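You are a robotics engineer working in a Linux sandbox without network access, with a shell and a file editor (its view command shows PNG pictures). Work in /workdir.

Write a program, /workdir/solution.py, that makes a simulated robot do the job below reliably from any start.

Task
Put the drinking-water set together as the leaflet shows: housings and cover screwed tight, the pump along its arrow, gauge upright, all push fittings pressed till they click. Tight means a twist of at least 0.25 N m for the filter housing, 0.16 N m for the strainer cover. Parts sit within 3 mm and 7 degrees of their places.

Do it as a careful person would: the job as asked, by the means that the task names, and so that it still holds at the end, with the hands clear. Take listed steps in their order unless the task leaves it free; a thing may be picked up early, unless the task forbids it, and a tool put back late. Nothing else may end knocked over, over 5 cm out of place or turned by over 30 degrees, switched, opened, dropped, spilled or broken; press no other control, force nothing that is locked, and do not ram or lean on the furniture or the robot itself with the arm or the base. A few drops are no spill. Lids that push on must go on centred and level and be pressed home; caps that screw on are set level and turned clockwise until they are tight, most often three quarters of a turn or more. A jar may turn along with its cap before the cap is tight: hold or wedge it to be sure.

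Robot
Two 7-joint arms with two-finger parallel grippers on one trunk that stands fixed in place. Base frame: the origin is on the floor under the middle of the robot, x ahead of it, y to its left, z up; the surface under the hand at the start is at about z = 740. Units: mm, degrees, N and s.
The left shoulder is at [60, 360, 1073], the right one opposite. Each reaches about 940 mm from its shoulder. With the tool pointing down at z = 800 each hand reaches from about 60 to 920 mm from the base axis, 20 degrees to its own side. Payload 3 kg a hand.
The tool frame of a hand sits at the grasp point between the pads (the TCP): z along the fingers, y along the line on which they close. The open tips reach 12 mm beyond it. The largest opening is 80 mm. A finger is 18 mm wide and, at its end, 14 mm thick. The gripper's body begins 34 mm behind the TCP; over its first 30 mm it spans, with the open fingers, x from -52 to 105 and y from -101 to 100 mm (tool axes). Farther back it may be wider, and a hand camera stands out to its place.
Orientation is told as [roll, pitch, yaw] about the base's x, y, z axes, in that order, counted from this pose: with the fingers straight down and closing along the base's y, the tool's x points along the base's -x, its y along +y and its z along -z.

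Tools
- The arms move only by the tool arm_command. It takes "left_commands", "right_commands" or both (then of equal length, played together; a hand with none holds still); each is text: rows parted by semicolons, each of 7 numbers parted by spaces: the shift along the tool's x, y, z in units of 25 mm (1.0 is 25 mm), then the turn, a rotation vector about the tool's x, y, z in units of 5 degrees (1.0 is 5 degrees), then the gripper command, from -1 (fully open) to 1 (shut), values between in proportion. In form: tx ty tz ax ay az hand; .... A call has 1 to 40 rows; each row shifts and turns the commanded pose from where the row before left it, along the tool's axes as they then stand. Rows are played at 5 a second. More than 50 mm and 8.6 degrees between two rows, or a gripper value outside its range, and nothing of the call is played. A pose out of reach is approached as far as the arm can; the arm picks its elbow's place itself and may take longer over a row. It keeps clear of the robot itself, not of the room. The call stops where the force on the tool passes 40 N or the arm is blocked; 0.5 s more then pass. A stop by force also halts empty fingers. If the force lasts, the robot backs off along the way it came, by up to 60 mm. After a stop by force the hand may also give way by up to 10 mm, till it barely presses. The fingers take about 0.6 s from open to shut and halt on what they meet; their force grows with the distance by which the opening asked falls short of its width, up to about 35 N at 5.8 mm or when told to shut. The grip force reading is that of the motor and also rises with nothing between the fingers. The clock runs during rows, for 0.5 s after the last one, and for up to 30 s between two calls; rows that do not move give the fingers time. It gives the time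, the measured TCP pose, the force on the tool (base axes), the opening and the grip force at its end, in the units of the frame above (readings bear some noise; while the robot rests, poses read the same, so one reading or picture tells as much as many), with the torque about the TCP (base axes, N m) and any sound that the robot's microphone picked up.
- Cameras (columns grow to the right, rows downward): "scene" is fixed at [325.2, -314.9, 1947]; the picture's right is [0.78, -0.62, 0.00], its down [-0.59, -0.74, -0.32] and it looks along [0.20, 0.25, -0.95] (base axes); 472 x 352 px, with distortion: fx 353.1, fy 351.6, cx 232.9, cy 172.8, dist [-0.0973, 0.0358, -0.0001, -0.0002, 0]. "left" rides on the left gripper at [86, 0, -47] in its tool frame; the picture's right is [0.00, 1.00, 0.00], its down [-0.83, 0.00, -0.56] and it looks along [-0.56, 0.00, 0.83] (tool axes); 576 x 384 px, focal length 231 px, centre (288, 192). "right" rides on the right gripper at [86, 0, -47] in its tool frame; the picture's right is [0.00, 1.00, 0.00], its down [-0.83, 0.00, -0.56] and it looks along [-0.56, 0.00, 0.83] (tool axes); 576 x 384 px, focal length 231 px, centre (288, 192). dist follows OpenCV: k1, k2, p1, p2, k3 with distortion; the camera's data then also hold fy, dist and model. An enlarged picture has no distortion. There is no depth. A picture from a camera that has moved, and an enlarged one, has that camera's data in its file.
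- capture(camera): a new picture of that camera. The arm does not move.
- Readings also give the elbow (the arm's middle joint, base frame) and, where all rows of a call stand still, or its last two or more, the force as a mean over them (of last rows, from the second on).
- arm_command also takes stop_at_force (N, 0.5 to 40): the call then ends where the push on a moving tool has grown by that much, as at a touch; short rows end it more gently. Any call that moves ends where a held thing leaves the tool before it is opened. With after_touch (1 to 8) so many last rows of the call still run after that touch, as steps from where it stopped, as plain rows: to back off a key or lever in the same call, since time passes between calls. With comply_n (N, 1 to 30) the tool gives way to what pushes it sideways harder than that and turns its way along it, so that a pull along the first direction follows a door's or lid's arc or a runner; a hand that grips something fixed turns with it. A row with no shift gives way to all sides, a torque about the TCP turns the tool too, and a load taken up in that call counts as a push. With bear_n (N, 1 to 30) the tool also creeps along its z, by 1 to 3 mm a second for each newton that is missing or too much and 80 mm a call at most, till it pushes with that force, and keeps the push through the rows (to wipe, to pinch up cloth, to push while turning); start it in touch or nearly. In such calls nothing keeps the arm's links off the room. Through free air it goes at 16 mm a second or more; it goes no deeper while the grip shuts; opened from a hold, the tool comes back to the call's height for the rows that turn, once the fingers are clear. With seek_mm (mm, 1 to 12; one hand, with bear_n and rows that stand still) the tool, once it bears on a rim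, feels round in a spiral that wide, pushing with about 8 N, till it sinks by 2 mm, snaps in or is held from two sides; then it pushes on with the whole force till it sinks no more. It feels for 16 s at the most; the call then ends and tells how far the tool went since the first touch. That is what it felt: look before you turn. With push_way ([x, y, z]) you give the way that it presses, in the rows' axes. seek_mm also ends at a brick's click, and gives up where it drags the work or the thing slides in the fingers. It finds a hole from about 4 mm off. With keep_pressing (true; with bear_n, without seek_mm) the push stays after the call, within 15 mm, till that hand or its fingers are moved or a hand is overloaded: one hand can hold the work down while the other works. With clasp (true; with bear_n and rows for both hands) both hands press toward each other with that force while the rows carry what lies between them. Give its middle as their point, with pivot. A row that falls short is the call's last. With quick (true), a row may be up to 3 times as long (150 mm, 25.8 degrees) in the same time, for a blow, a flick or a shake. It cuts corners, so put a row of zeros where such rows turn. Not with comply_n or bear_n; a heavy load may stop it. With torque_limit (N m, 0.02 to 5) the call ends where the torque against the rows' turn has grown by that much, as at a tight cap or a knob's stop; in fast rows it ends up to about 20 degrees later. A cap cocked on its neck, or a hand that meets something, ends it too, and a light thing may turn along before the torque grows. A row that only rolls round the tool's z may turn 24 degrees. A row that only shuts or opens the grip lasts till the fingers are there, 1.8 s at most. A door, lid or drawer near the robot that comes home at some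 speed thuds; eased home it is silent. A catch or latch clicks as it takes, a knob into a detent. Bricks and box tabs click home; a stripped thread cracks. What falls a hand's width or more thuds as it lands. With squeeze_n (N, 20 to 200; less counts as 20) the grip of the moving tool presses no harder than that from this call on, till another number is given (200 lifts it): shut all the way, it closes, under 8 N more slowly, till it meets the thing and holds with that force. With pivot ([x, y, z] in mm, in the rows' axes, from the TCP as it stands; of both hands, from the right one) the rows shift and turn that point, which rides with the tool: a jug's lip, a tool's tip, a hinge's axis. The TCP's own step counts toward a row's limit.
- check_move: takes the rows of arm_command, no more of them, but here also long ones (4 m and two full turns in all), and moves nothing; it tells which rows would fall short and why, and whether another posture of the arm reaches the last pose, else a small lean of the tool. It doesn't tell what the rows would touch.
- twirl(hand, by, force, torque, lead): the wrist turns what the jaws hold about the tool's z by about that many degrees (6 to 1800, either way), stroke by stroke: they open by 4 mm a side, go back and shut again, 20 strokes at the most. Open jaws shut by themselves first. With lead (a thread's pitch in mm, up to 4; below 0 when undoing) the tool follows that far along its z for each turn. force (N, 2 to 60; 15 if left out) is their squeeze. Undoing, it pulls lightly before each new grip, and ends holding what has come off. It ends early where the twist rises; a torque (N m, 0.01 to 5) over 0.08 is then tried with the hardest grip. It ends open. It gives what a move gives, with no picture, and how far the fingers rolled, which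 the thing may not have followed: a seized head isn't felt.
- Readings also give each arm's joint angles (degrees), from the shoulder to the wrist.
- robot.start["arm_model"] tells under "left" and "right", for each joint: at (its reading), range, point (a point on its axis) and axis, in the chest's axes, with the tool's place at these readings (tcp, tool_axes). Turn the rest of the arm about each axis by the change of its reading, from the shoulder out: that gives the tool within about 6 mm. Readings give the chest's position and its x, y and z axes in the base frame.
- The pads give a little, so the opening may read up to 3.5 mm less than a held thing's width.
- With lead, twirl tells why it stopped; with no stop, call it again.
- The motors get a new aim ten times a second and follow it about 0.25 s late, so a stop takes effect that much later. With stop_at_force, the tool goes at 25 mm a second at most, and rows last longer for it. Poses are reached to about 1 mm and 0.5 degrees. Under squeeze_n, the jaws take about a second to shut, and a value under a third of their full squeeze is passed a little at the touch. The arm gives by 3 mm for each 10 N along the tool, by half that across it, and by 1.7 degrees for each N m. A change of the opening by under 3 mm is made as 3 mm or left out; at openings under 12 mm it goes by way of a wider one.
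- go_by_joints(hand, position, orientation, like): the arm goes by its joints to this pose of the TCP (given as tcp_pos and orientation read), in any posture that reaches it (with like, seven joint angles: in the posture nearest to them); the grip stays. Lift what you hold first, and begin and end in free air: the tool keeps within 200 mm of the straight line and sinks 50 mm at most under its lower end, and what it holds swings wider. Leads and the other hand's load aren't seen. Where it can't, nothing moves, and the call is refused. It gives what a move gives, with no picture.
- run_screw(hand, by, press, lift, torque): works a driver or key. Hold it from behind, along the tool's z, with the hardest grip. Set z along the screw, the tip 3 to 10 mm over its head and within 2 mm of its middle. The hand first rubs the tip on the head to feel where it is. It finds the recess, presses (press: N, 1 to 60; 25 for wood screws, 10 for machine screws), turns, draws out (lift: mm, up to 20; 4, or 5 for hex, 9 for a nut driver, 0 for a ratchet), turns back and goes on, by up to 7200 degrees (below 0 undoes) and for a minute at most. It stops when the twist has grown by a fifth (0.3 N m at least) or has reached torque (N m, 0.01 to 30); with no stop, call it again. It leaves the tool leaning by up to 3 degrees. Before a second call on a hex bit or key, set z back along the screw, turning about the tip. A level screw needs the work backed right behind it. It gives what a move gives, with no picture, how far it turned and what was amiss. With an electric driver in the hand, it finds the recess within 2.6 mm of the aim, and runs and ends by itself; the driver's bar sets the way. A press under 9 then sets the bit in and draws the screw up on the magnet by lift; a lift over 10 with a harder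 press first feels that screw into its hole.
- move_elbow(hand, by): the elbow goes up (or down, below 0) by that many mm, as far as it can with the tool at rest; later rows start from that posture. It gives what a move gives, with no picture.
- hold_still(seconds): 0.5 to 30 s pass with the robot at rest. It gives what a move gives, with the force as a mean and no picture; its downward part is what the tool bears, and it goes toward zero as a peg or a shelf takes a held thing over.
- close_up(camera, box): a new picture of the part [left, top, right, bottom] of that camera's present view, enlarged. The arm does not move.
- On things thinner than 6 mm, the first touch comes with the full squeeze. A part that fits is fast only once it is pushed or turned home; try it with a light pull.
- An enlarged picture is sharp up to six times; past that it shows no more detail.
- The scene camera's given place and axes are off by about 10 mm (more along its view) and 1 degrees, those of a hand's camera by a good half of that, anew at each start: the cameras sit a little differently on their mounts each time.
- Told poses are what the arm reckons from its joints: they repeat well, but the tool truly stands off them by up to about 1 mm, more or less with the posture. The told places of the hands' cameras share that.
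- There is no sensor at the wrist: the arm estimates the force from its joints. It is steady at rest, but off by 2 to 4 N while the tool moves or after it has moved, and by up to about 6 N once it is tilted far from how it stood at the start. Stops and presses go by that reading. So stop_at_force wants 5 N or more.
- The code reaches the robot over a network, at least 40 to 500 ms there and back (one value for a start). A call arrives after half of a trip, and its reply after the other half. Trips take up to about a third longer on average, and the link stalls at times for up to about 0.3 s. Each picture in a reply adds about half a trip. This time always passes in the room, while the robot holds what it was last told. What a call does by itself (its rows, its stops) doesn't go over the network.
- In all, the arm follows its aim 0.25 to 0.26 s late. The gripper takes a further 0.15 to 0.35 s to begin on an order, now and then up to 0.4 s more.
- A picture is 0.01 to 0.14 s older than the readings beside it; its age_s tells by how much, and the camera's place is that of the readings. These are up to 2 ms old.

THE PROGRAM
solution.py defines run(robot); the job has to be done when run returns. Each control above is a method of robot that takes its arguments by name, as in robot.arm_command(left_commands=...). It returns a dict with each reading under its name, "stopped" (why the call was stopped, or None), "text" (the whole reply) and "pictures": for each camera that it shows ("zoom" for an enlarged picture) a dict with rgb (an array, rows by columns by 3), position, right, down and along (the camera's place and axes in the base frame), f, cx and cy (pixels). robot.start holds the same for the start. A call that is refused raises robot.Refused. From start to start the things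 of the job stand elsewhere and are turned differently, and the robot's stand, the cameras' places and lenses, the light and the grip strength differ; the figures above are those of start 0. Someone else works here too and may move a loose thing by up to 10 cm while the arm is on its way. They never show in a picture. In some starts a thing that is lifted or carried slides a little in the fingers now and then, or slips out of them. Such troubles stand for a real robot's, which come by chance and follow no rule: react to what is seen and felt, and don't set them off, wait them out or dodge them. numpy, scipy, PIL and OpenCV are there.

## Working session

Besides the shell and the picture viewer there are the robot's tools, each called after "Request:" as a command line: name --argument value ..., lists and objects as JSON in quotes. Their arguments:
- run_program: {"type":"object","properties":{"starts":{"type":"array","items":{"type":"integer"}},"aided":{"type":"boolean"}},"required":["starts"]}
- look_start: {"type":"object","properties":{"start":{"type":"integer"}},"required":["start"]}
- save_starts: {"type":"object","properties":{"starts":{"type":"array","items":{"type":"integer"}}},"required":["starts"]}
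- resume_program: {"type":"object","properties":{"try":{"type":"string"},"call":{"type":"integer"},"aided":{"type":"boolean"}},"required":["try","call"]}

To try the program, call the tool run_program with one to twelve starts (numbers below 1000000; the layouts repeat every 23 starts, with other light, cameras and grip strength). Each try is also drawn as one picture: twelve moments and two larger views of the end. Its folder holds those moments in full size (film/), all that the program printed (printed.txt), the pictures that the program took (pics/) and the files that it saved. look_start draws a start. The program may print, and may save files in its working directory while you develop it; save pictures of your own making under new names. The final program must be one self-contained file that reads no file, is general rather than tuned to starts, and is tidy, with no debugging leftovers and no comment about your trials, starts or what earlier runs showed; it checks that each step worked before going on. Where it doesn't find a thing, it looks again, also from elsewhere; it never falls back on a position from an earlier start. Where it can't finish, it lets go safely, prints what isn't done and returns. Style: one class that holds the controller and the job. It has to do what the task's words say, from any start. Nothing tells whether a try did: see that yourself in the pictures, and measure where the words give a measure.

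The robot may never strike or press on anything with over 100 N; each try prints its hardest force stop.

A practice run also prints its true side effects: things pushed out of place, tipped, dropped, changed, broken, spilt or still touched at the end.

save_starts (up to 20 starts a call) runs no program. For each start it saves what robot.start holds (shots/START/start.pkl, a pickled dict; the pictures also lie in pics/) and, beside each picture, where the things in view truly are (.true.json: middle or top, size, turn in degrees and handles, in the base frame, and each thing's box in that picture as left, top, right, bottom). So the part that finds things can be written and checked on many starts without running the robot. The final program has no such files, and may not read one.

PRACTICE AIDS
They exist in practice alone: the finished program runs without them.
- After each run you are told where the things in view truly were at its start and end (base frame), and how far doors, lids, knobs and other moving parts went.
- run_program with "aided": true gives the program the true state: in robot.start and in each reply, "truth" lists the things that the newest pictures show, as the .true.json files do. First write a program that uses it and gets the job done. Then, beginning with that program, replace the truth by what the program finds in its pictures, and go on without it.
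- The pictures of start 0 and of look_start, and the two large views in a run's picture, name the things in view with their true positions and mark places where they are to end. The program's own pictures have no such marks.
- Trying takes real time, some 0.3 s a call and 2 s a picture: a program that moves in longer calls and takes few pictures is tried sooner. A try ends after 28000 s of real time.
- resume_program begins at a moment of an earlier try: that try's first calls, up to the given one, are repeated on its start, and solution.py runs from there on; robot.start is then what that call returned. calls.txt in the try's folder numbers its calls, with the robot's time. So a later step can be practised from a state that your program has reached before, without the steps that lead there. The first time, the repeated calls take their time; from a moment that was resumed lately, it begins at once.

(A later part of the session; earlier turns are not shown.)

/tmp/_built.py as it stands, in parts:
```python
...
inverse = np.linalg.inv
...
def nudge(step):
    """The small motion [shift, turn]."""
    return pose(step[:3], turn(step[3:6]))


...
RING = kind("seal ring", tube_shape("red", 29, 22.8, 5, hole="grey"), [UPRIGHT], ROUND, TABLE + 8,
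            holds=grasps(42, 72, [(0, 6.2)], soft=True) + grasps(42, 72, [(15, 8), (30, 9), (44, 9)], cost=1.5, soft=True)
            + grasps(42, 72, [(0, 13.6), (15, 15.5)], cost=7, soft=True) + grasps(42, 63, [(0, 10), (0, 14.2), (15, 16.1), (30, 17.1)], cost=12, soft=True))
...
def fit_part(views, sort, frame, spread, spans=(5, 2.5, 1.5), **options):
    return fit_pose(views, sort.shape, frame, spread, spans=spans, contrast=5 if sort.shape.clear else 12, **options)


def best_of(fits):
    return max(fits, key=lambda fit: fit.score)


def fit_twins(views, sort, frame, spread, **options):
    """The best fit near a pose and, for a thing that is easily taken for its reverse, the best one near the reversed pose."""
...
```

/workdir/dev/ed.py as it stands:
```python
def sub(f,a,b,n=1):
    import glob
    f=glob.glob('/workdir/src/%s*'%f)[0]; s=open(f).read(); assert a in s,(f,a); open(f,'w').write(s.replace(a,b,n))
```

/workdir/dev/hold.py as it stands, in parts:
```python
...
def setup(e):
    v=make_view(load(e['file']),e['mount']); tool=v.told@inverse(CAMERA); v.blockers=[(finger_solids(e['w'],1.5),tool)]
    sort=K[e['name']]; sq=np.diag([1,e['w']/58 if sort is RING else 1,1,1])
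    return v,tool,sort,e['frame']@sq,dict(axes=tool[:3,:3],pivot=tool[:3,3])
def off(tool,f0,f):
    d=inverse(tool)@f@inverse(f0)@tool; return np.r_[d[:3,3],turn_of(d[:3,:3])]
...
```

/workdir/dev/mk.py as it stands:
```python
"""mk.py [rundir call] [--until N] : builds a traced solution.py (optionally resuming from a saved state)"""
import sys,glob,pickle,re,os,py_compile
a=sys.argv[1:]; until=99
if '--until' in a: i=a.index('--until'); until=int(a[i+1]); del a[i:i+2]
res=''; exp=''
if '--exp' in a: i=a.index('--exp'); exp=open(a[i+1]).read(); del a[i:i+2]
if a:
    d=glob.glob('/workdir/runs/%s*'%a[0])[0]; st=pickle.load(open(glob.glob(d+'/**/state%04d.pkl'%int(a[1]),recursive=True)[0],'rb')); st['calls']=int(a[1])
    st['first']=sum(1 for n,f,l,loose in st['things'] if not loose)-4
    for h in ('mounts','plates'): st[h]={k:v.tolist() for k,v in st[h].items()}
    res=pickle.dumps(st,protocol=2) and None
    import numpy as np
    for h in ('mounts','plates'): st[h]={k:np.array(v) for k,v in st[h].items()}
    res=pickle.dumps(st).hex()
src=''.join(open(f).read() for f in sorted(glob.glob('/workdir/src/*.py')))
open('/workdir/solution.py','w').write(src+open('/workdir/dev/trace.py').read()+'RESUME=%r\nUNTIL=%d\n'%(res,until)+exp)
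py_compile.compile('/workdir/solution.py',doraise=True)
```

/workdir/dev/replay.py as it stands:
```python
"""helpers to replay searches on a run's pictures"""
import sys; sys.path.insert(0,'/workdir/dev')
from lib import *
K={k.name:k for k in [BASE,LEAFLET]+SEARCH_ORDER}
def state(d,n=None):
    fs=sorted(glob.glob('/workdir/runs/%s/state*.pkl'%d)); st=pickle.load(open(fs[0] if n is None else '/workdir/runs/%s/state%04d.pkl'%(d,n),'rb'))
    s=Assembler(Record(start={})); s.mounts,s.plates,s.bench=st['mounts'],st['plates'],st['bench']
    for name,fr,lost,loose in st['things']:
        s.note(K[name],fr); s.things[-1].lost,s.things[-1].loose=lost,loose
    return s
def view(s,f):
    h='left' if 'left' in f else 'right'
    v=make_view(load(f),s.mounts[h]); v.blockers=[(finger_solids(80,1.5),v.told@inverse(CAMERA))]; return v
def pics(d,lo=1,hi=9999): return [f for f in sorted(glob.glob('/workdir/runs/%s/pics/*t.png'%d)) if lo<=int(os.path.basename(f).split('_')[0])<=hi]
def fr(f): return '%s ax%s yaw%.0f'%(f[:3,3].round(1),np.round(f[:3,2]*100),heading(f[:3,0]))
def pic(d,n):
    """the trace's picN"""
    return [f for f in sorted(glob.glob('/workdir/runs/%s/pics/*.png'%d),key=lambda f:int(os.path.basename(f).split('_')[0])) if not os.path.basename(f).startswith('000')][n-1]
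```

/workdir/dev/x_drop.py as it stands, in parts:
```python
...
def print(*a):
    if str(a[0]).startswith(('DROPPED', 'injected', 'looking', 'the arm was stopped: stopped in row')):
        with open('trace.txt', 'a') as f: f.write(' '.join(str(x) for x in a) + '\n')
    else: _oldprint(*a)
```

```bash
cd /workdir; cat > /tmp/ring.py <<'E'
import sys; sys.path.insert(0,'/workdir/dev')
from hold import *
for k,e in enumerate(H):
    if K[e['name']] is not RING: continue
    v,tool,sort,f,o=setup(e)
    firm=fit_twins([v],sort,f,(1.2,0.7,1.2,0.5,1,0.5),spans=(3,2,1.5),guesses=100,**o)[0]
    old=fit_part([v],sort,f,(6,0.7,6,1,8,1),(14,6,3,1.5),guesses=2000,**o)
    news=[fit_part([v],sort,tool@nudge(np.array([x,0,0,0,0,0.]))@inverse(tool)@f,(5,0.7,5,1,7,1),(10,5,2.5,1.5),guesses=1500,**o) for x in (0,8,-8)]
    if firm.score<0.6 or max(n.score for n in news)>firm.score+0.055:
        print(k,e['file'][-45:],'%.1f'%e['w'],'%.2f %.2f'%(firm.score,old.score),[round(n.score,2) for n in news],np.round(off(tool,f,old.frame)),np.round(off(tool,f,best_of(news).frame)))
E
time python3 /tmp/ring.py
```

```text
39 /workdir/runs/063_start45/pics/122_zoom.png 36.1 0.58 0.59 [np.float64(0.6), np.float64(0.59), np.float64(0.6)] [ 2.  0. -1. -0.  0. -1.] [ 1.  0.  0. -0.  4. -1.]
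40 /workdir/runs/063_start45/pics/153_zoom.png 34.3 0.60 0.62 [np.float64(0.62), np.float64(0.62), np.float64(0.62)] [ 3. -0. -1.  0.  1. -1.] [ 3. -0. -1.  0.  1. -1.]
51 /workdir/runs/063_start49/pics/146_zoom.png 34.4 0.57 0.55 [np.float64(0.55), np.float64(0.62), np.float64(0.43)] [-5.  0.  3. -0.  4.  0.] [-2.  0. -1. -0.  1.  0.]
95 /workdir/runs/070_start47/pics/089_zoom.png 36.2 0.22 0.33 [np.float64(0.25), np.float64(0.28), np.float64(0.26)] [-5.  0.  5.  0. 19.  0.] [14.  1.  3.  0.  1.  1.]
96 /workdir/runs/070_start47/pics/164_zoom.png 34.4 0.48 0.38 [np.float64(0.47), np.float64(0.5), np.float64(0.45)] [-0. -0. -1. -0. 12. -0.] [ 1. -1. -1.  1. -3.  1.]
115 /workdir/runs/070_start48/pics/124_zoom.png 34.0 0.59 0.59 [np.float64(0.61), np.float64(0.61), np.float64(0.59)] [ 1.  0. -2. -0.  0. -0.] [-1.  0. -1. -1.  2. -0.]
116 /workdir/runs/070_start48/pics/153_zoom.png 34.6 0.52 0.48 [np.float64(0.59), np.float64(0.34), np.float64(0.46)] [-6. -1.  5. -1.  7. -2.] [-5. -1.  3. -0.  5. -1.]
134 /workdir/runs/070_start50/pics/130_zoom.png 35.2 0.58 0.51 [np.float64(0.52), np.float64(0.66), np.float64(0.64)] [-5. -0.  6. -0.  7. -0.] [-1.  0. -0. -1.  1. -1.]
152 /workdir/runs/070_start51/pics/084_zoom.png 34.4 0.54 0.46 [np.float64(0.46), np.float64(0.58), np.float64(0.46)] [-4.  0.  5.  0.  7.  1.] [-0.  1. -1. -0.  1.  0.]
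153 /workdir/runs/070_start51/pics/113_zoom.png 34.0 0.59 0.59 [np.float64(0.56), np.float64(0.59), np.float64(0.55)] [-1. -0. -1.  0.  1.  0.] [-1. -0. -2.  0.  1. -0.]
154 /workdir/runs/070_start51/pics/139_zoom.png 34.0 0.59 0.43 [np.float64(0.44), np.float64(0.61), np.float64(0.61)] [-3.  0.  4. -0.  8. -0.] [-2.  0.  0. -0.  2.  0.]
174 /workdir/runs/070_start53/pics/092_zoom.png 36.0 0.58 0.57 [np.float64(0.57), np.float64(0.58), np.float64(0.56)] [-4. -0.  3. -0.  4. -0.] [-1. -0. -1. -0.  0. -0.]
175 /workdir/runs/070_start53/pics/122_zoom.png 34.8 0.48 0.49 [np.float64(0.49), np.float64(0.57), np.float64(0.39)] [-2. -1.  3.  0.  5. -0.] [-0. -1. -1. -1.  1. -1.]
191 /workdir/runs/070_start64/pics/058_zoom.png 34.6 0.60 0.65 [np.float64(0.66), np.float64(0.66), np.float64(0.65)] [-1.  1. -1.  0. -1.  2.] [-1.  1. -1.  1. -1.  2.]
192 /workdir/runs/070_start64/pics/090_zoom.png 35.8 0.58 0.60 [np.float64(0.6), np.float64(0.6), np.float64(0.6)] [-2.  0. -1.  0.  1.  0.] [-2.  0. -1.  0.  1.  0.]
210 /workdir/runs/070_start67/pics/095_zoom.png 35.8 0.48 0.59 [np.float64(0.59), np.float64(0.59), np.float64(0.59)] [ 0.  0.  1. -1. -0. -2.] [ 0.  0.  1. -1. -0. -2.]
212 /workdir/runs/070_start67/pics/146_zoom.png 35.8 0.60 0.63 [np.float64(0.63), np.float64(0.63), np.float64(0.63)] [ 4.  0. -1. -0.  1.  0.] [ 4.  0. -1. -0.  1.  0.]
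233 /workdir/runs/070_start68/pics/125_zoom.png 36.0 0.50 0.56 [np.float64(0.56), np.float64(0.56), np.float64(0.6)] [ 1. -0. -2.  1.  1.  2.] [ 0. -0. -0.  1.  4.  1.]
236 /workdir/runs/072_start0/pics/066_zoom.png 34.5 0.19 0.27 [np.float64(0.24), np.float64(0.27), np.float64(0.24)] [12.  0. -3. -0. -3. -0.] [13.  0. -3. -0. -6.  0.]
237 /workdir/runs/072_start0/pics/208_zoom.png 34.4 0.19 0.28 [np.float64(0.25), np.float64(0.19), np.float64(0.24)] [ 2. -0. -8.  0. -2.  1.] [-1.  0. -2.  0. -3.  0.]
238 /workdir/runs/072_start0/pics/235_zoom.png 34.6 0.08 0.14 [np.float64(0.13), np.float64(0.12), np.float64(0.14)] [-7.  1. -1. -1. -5. -0.] [-9.  1. -1. -0. -1. -0.]
240 /workdir/runs/072_start1/pics/094_zoom.png 35.0 0.03 0.03 [np.float64(0.02), np.float64(0.03), np.float64(0.02)] [-1.  0.  4. -0.  3. -0.] [ 7.  0.  2. -0.  1. -0.]
242 /workdir/runs/072_start1/pics/156_zoom.png 34.6 0.03 0.06 [np.float64(0.05), np.float64(0.04), np.float64(0.06)] [-6. -0. -4.  0.  5. -0.] [-11.  -0.  -3.   0.   2.  -0.]
244 /workdir/runs/072_start1/pics/213_zoom.png 34.6 0.03 0.04 [np.float64(0.03), np.float64(0.05), np.float64(0.06)] [-1.  0.  3. -0. -5.  0.] [-11.  -0.  -8.   1.   3.  -0.]
246 /workdir/runs/072_start2/pics/107_zoom.png 34.6 0.15 0.32 [np.float64(0.23), np.float64(0.28), np.float64(0.2)] [-2. -1. 14.  2.  3. -1.] [ 1. -2. 11.  2. -1. -1.]
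249 /workdir/runs/072_start68/pics/125_zoom.png 36.0 0.21 0.23 [np.float64(0.23), np.float64(0.22), np.float64(0.24)] [ 3.  1. -1. -1. -0.  0.] [ 2.  0. -1. -1.  1. -0.]
250 /workdir/runs/072_start68/pics/247_zoom.png 34.0 0.16 0.34 [np.float64(0.29), np.float64(0.22), np.float64(0.17)] [-2.  1. 10. -1. 18.  1.] [-0.  1.  7. -1. 10.  1.]
252 /workdir/runs/072_start68/pics/378_zoom.png 35.2 0.00 0.00 [0.0, 0.0, 0.0] [ 0. -0.  0. -0. -0.  0.] [ 0. -0. -0. -0. -0.  0.]
253 /workdir/runs/072_start68/pics/409_zoom.png 35.9 0.00 0.00 [0.0, 0.0, 0.0] [ 0.  0.  0. -0. -0.  0.] [ 0.  0.  0. -0. -0.  0.]
254 /workdir/runs/072_start68/pics/474_zoom.png 34.4 0.52 0.63 [np.float64(0.63), np.float64(0.63), np.float64(0.63)] [ 1.  0.  0. -0. -5.  0.] [ 1.  0. -0. -0. -5.  0.]
255 /workdir/runs/072_start68/pics/504_zoom.png 34.6 0.57 0.57 [np.float64(0.57), np.float64(0.58), np.float64(0.57)] [ 1.  0.  0.  0. -0.  0.] [ 1.  0. -0.  0.  0.  0.]
256 /workdir/runs/073_start0/pics/064_zoom.png 34.6 0.00 0.00 [0.0, 0.0, 0.0] [-0.  0.  0.  0. -0.  0.] [-0.  0.  0.  0. -0.  0.]
257 /workdir/runs/073_start0/pics/135_zoom.png 34.5 0.00 0.00 [0.0, 0.0, 0.0] [ 0. -0. -0.  0. -0. -0.] [ 0. -0.  0.  0.  0. -0.]
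258 /workdir/runs/073_start0/pics/204_zoom.png 34.6 0.00 0.00 [0.0, 0.0, 0.0] [ 0. -0.  0.  0. -0.  0.] [ 0.  0.  0.  0. -0.  0.]
259 /workdir/runs/073_start1/pics/064_zoom.png 35.3 0.00 0.00 [0.0, 0.0, 0.0] [ 0.  0. -0. -0. -0.  0.] [ 0.  0. -0.  0.  0.  0.]
260 /workdir/runs/073_start1/pics/136_zoom.png 35.0 0.17 0.25 [np.float64(0.2), np.float64(0.2), np.float64(0.24)] [-4. -1.  9.  1.  5.  0.] [-8. -1.  4.  1. 10.  0.]
261 /workdir/runs/073_start1/pics/221_zoom.png 34.6 0.09 0.18 [np.float64(0.18), np.float64(0.15), np.float64(0.16)] [ 0.  0.  2. -0. -5. -0.] [ 1.  0.  1. -0. -5. -0.]
264 /workdir/runs/073_start2/pics/093_zoom.png 36.2 0.00 0.00 [0.0, 0.0, 0.0] [ 0.  0.  0.  0. -0. -0.] [ 0.  0.  0.  0. -0.  0.]
265 /workdir/runs/073_start2/pics/166_zoom.png 34.6 0.00 0.00 [0.0, 0.0, 0.0] [-0. -0.  0.  0.  0. -0.] [-0. -0.  0. -0.  0. -0.]
266 /workdir/runs/073_start2/pics/189_zoom.png 34.9 0.21 0.27 [np.float64(0.26), np.float64(0.26), np.float64(0.27)] [-1. -0. 11.  0.  4. -0.] [ 0. -1.  4.  1.  6. -0.]
267 /workdir/runs/073_start2/pics/256_zoom.png 34.7 0.41 0.70 [np.float64(0.7), np.float64(0.47), np.float64(0.56)] [-5. -1. -1. -0.  1. -0.] [-5. -1. -1. -0.  1. -0.]
268 /workdir/runs/073_start2/pics/348_zoom.png 36.5 0.16 0.25 [np.float64(0.23), np.float64(0.25), np.float64(0.16)] [10.  1.  1. -0. -4.  0.] [11.  1.  1. -0. -4.  0.]
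271 /workdir/runs/073_start5/pics/092_zoom.png 34.2 0.18 0.26 [np.float64(0.22), np.float64(0.33), np.float64(0.22)] [ 4.  0. -1. -0.  1. -1.] [ 6.  0. -1.  1.  1.  1.]
272 /workdir/runs/073_start5/pics/165_zoom.png 34.3 0.15 0.19 [np.float64(0.19), np.float64(0.19), np.float64(0.2)] [-5. -0. -1. -0.  2.  0.] [-10.  -0.   1.  -0.   2.   0.]
273 /workdir/runs/073_start5/pics/234_zoom.png 34.3 0.25 0.61 [np.float64(0.25), np.float64(0.34), np.float64(0.17)] [-1.  0.  0. -0.  2. -0.] [10. -0. -0.  0.  2.  1.]
296 /workdir/runs/074_start7/pics/059_zoom.png 34.7 0.61 0.69 [np.float64(0.69), np.float64(0.69), np.float64(0.69)] [-1. -0.  0.  0. -1. -2.] [-1. -0.  0.  1. -1. -2.]
312 /workdir/runs/074_start9/pics/060_zoom.png 35.6 0.58 0.61 [np.float64(0.61), np.float64(0.62), np.float64(0.61)] [-0.  1.  1. -1. -1. -2.] [-0.  1.  1. -1. -0. -2.]
313 /workdir/runs/074_start9/pics/090_zoom.png 36.1 0.58 0.58 [np.float64(0.41), np.float64(0.58), np.float64(0.58)] [-1.  1.  0.  0.  1. -0.] [-1.  1.  0.  0.  1. -0.]
336 /workdir/runs/075_start80/pics/094_zoom.png 35.0 0.58 0.58 [np.float64(0.58), np.float64(0.58), np.float64(0.54)] [ 0.  0.  0. -0. -1. -0.] [ 0.  0.  0. -0. -1. -0.]
342 /workdir/runs/075_start82/pics/088_zoom.png 35.3 0.60 0.63 [np.float64(0.63), np.float64(0.63), np.float64(0.63)] [ 4.  0. -1.  0.  1.  0.] [ 4.  0. -1.  0.  1.  0.]
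344 /workdir/runs/075_start82/pics/144_zoom.png 36.0 0.59 0.64 [np.float64(0.64), np.float64(0.64), np.float64(0.64)] [ 4. -0. -1.  0.  2.  0.] [ 4. -0. -1.  0.  2.  0.]
356 /workdir/runs/075_start85/pics/060_zoom.png 33.8 0.55 0.59 [np.float64(0.58), np.float64(0.57), np.float64(0.56)] [-1.  1.  1.  0.  3.  1.] [-0.  0. -0.  0. -0.  1.]
357 /workdir/runs/075_start85/pics/092_zoom.png 35.8 0.53 0.41 [np.float64(0.43), np.float64(0.54), np.float64(0.43)] [-6. -0.  4. -1.  7. -1.] [ 1. -1. -1.  1. -2.  0.]
379 /workdir/runs/075_start87/pics/125_zoom.png 34.1 0.51 0.56 [np.float64(0.56), np.float64(0.62), np.float64(0.56)] [-5. -0.  4. -0.  6. -0.] [-0. -1. -2.  1.  1.  1.]
388 /workdir/runs/075_start90/pics/117_zoom.png 34.0 0.60 0.60 [np.float64(0.6), np.float64(0.64), np.float64(0.6)] [-3.  0.  3. -0.  5.  0.] [-1.  0. -0. -0.  1. -0.]
389 /workdir/runs/075_start90/pics/143_zoom.png 34.0 0.48 0.48 [np.float64(0.47), np.float64(0.62), np.float64(0.5)] [-2.  2.  2.  0.  8.  0.] [ 1.  1. -3.  1.  2.  1.]
409 /workdir/runs/075_start91/pics/123_zoom.png 35.8 0.48 0.73 [np.float64(0.73), np.float64(0.72), np.float64(0.73)] [-2.  0.  5. -0.  4.  0.] [-2.  0.  5. -0.  4.  0.]
410 /workdir/runs/075_start91/pics/158_zoom.png 34.0 0.58 0.69 [np.float64(0.7), np.float64(0.69), np.float64(0.69)] [ 1. -0.  0. -0. -1.  2.] [ 1. -0.  0. -0. -1.  2.]
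430 /workdir/runs/076_start100/pics/119_zoom.png 36.2 0.59 0.60 [np.float64(0.6), np.float64(0.6), np.float64(0.6)] [ 1. -1.  0.  1. -0.  1.] [ 0. -1.  0.  1. -0.  1.]
431 /workdir/runs/076_start100/pics/150_zoom.png 36.5 0.48 0.56 [np.float64(0.56), np.float64(0.57), np.float64(0.56)] [-0. -1.  0. -0. -0. -2.] [ 0. -1.  0. -1. -0. -2.]
449 /workdir/runs/076_start101/pics/063_zoom.png 34.8 0.58 0.59 [np.float64(0.59), np.float64(0.59), np.float64(0.59)] [-0. -0. -0. -0. -1.  0.] [-0. -0. -0. -0. -1.  0.]
450 /workdir/runs/076_start101/pics/110_zoom.png 34.8 0.54 0.55 [np.float64(0.55), np.float64(0.6), np.float64(0.48)] [-5.  0.  3. -1.  4. -1.] [-2.  0. -1. -1.  1. -1.]
451 /workdir/runs/076_start101/pics/159_zoom.png 34.5 0.57 0.44 [np.float64(0.44), np.float64(0.63), np.float64(0.44)] [-5.  1.  6. -0.  7.  0.] [-1.  1. -0. -0.  1.  0.]
470 /workdir/runs/076_start102/pics/086_zoom.png 34.3 0.59 0.57 [np.float64(0.64), np.float64(0.64), np.float64(0.63)] [-3.  0.  2.  1.  5.  1.] [-1.  0. -1.  1.  2.  1.]
471 /workdir/runs/076_start102/pics/131_zoom.png 35.6 0.50 0.46 [np.float64(0.46), np.float64(0.35), np.float64(0.47)] [-3.  1.  3. -1.  7.  0.] [-3.  1.  3. -1.  7. -0.]
493 /workdir/runs/076_start105/pics/084_zoom.png 34.3 0.50 0.56 [np.float64(0.56), np.float64(0.56), np.float64(0.55)] [-1.  0.  2.  1.  3.  2.] [-0.  0.  0.  0. -1.  2.]
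494 /workdir/runs/076_start105/pics/113_zoom.png 35.9 0.56 0.60 [np.float64(0.6), np.float64(0.6), np.float64(0.6)] [ 2. -1. -0.  0. -0. -1.] [ 2. -1. -0. -0. -0. -1.]
495 /workdir/runs/076_start105/pics/140_zoom.png 34.0 0.57 0.58 [np.float64(0.58), np.float64(0.58), np.float64(0.58)] [ 2.  0. -2.  0.  0.  0.] [ 2.  0. -2.  0.  0.  0.]
512 /workdir/runs/076_start106/pics/086_zoom.png 34.4 0.57 0.56 [np.float64(0.56), np.float64(0.51), np.float64(0.51)] [-4.  0.  3. -1.  5. -1.] [-4.  0.  3. -1.  5. -1.]
513 /workdir/runs/076_start106/pics/121_zoom.png 34.0 0.10 0.27 [np.float64(0.27), np.float64(0.3), np.float64(0.16)] [10.  0.  4. -0.  2. -0.] [11.  0.  5.  0. -1. -0.]
514 /workdir/runs/076_start106/pics/172_zoom.png 34.4 0.57 0.64 [np.float64(0.64), np.float64(0.64), np.float64(0.63)] [ 1.  1. -0.  0. -0.  2.] [ 1.  1. -0.  0. -0.  2.]
535 /workdir/runs/076_start107/pics/170_zoom.png 35.9 0.14 0.29 [np.float64(0.27), np.float64(0.24), np.float64(0.28)] [-3. -0. -9.  0.  6. -0.] [-8. -0. -6. -0.  2. -0.]
557 /workdir/runs/076_start109/pics/095_zoom.png 34.6 0.57 0.55 [np.float64(0.46), np.float64(0.59), np.float64(0.46)] [-3.  0.  4. -1.  5. -0.] [-2. -0.  0. -1.  1. -1.]
576 /workdir/runs/076_start111/pics/089_zoom.png 36.0 0.06 0.08 [np.float64(0.08), np.float64(0.13), np.float64(0.07)] [ -1.   0. -10.  -0.   0.  -0.] [11.  0. -0. -0. -7.  1.]
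579 /workdir/runs/076_start111/pics/188_zoom.png 34.0 0.54 0.56 [np.float64(0.57), np.float64(0.6), np.float64(0.54)] [-2.  1. -0.  1. -1.  1.] [-1.  1. -1.  1. -0.  2.]
598 /workdir/runs/076_start80/pics/088_zoom.png 36.5 0.51 0.52 [np.float64(0.52), np.float64(0.52), np.float64(0.52)] [-3.  0.  3.  0.  5.  0.] [-0.  0. -1.  0.  2.  0.]
600 /workdir/runs/076_start80/pics/151_zoom.png 36.5 0.60 0.60 [np.float64(0.6), np.float64(0.6), np.float64(0.6)] [-2. -0. -0.  0. -1. -0.] [-2. -0. -0.  0. -1. -0.]
620 /workdir/runs/076_start98/pics/121_zoom.png 34.2 0.53 0.62 [np.float64(0.58), np.float64(0.62), np.float64(0.58)] [-2. -1. -1.  0.  1. -0.] [-2. -1. -2.  0.  1. -0.]
659 /workdir/runs/078_start116/pics/094_zoom.png 36.3 0.58 0.53 [np.float64(0.53), np.float64(0.58), np.float64(0.58)] [-5. -1.  4.  0.  5. -0.] [-2. -1.  0. -0.  1. -1.]
660 /workdir/runs/078_start116/pics/123_zoom.png 36.3 0.59 0.60 [np.float64(0.6), np.float64(0.6), np.float64(0.6)] [1. 0. 0. 0. 0. 1.] [1. 0. 0. 0. 0. 1.]
680 /workdir/runs/078_start117/pics/115_zoom.png 35.2 0.60 0.61 [np.float64(0.61), np.float64(0.61), np.float64(0.57)] [-3. -0. -0. -1.  1. -1.] [-3. -0. -1. -1.  1. -1.]
681 /workdir/runs/078_start117/pics/143_zoom.png 36.8 0.59 0.56 [np.float64(0.56), np.float64(0.61), np.float64(0.65)] [-4.  0.  7.  0.  7.  0.] [-1.  1.  0. -1.  1. -1.]
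699 /workdir/runs/078_start118/pics/121_zoom.png 34.4 0.59 0.61 [np.float64(0.62), np.float64(0.61), np.float64(0.61)] [-0. -0. -0. -0. -0. -1.] [-0. -0. -0. -0. -0. -1.]
720 /workdir/runs/078_start119/pics/061_zoom.png 35.1 0.53 0.58 [np.float64(0.58), np.float64(0.58), np.float64(0.58)] [ 0.  0.  0. -1.  0. -2.] [ 0.  0.  0. -1.  0. -2.]
721 /workdir/runs/078_start119/pics/091_zoom.png 35.7 0.54 0.50 [np.float64(0.5), np.float64(0.6), np.float64(0.6)] [-2. -1.  5. -1.  8. -1.] [-0. -0.  0. -1.  2. -2.]
759 /workdir/runs/078_start134/pics/099_zoom.png 36.1 0.58 0.60 [np.float64(0.6), np.float64(0.6), np.float64(0.6)] [-0.  0. -1.  0.  0.  1.] [-0.  0. -1.  0.  0.  1.]
781 /workdir/runs/078_start137/pics/253_zoom.png 34.5 0.58 0.63 [np.float64(0.63), np.float64(0.62), np.float64(0.62)] [ 4. -0.  1. -0.  6. -0.] [ 4. -0.  1. -0.  6. -0.]
800 /workdir/runs/079_start120/pics/152_zoom.png 34.3 0.54 0.53 [np.float64(0.53), np.float64(0.61), np.float64(0.52)] [-4. -1.  5. -0.  7. -0.] [-0. -0. -1. -1.  2. -1.]
820 /workdir/runs/079_start121/pics/124_zoom.png 36.0 0.59 0.59 [np.float64(0.59), np.float64(0.59), np.float64(0.58)] [-2.  0. -1. -0.  1. -0.] [-2.  0. -1. -0.  1. -0.]
822 /workdir/runs/079_start121/pics/199_zoom.png 33.7 0.53 0.50 [np.float64(0.49), np.float64(0.62), np.float64(0.51)] [-4. -1.  4.  0.  8.  0.] [ 0. -0. -2. -0.  2. -0.]
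831 /workdir/runs/079_start122/pics/089_zoom.png 34.6 0.57 0.54 [np.float64(0.54), np.float64(0.59), np.float64(0.55)] [-5. -0.  4. -0.  5. -0.] [-2. -0.  0.  0.  1. -0.]
832 /workdir/runs/079_start122/pics/119_zoom.png 34.6 0.59 0.38 [np.float64(0.48), np.float64(0.64), np.float64(0.41)] [-3.  1.  2. -1. 11. -0.] [-1.  1.  0. -0.  1.  1.]
870 /workdir/runs/079_start127/pics/121_zoom.png 34.4 0.60 0.46 [np.float64(0.46), np.float64(0.64), np.float64(0.64)] [-0.  1.  3. -1.  9. -0.] [-0.  1.  0.  1.  2.  1.]
888 /workdir/runs/079_start135/pics/092_zoom.png 34.7 0.52 0.49 [np.float64(0.42), np.float64(0.63), np.float64(0.41)] [1. 1. 5. 0. 9. 0.] [ 1.  1. -0.  1.  1.  2.]
908 /workdir/runs/079_start136/pics/098_zoom.png 36.2 0.52 0.57 [np.float64(0.57), np.float64(0.57), np.float64(0.56)] [-0.  1.  0. -0. -1.  2.] [ 0.  1.  0.  0. -1.  2.]
910 /workdir/runs/079_start136/pics/151_zoom.png 35.8 0.55 0.60 [np.float64(0.6), np.float64(0.6), np.float64(0.59)] [ 0.  0.  0.  0. -0.  2.] [ 0.  0.  0.  0. -0.  2.]
930 /workdir/runs/079_start160/pics/118_zoom.png 34.3 0.57 0.60 [np.float64(0.6), np.float64(0.6), np.float64(0.6)] [ 3. -0. -1.  0. -0.  1.] [ 3. -0. -1.  0. -0.  1.]
931 /workdir/runs/079_start160/pics/148_zoom.png 34.6 0.56 0.62 [np.float64(0.63), np.float64(0.63), np.float64(0.63)] [ 1. -1. -1.  0. -0. -0.] [ 1. -1. -1.  0. -0. -0.]
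real	0m31.739s
user	1m0.261s
sys	0m0.340s
```

```bash
cd /workdir; cat > /tmp/e.py <<'E'
import sys; sys.path.insert(0,'/workdir/dev')
from ed import sub
sub('70',"""SLIDES = np.array([(x, 0, z, 0, lean, 0) for x, z, lean in ((0, 0, 0), (0, 0, 12), (0, 0, -12), (8, 0, 0), (-8, 0, 0), (0, 8, 0), (-5, 15, 0), (-14, 7, 0))])
""","""# Ways in which a thing may have slid or swung between the pads, in the tool's axes.
SLIDES = np.array([(x, 0, z, 0, 0, 0) for x, z in ((0, 0), (8, 0), (-8, 0), (0, 8), (-5, 15), (-14, 7))]
                  + [(0, 0, 0, 0, lean, 0) for lean in (12, -12)])
""")
sub('70',"(1, SLIDES[:1])","(1, SLIDES[:3])")
E
python3 /tmp/e.py; python3 dev/mk.py; for s in 167 183 169 171 172 174 175 176 177 178; do echo -n "$s=L$((s%23)) "; done
```

```text
167=L6 183=L22 169=L8 171=L10 172=L11 174=L13 175=L14 176=L15 177=L16 178=L17 
```

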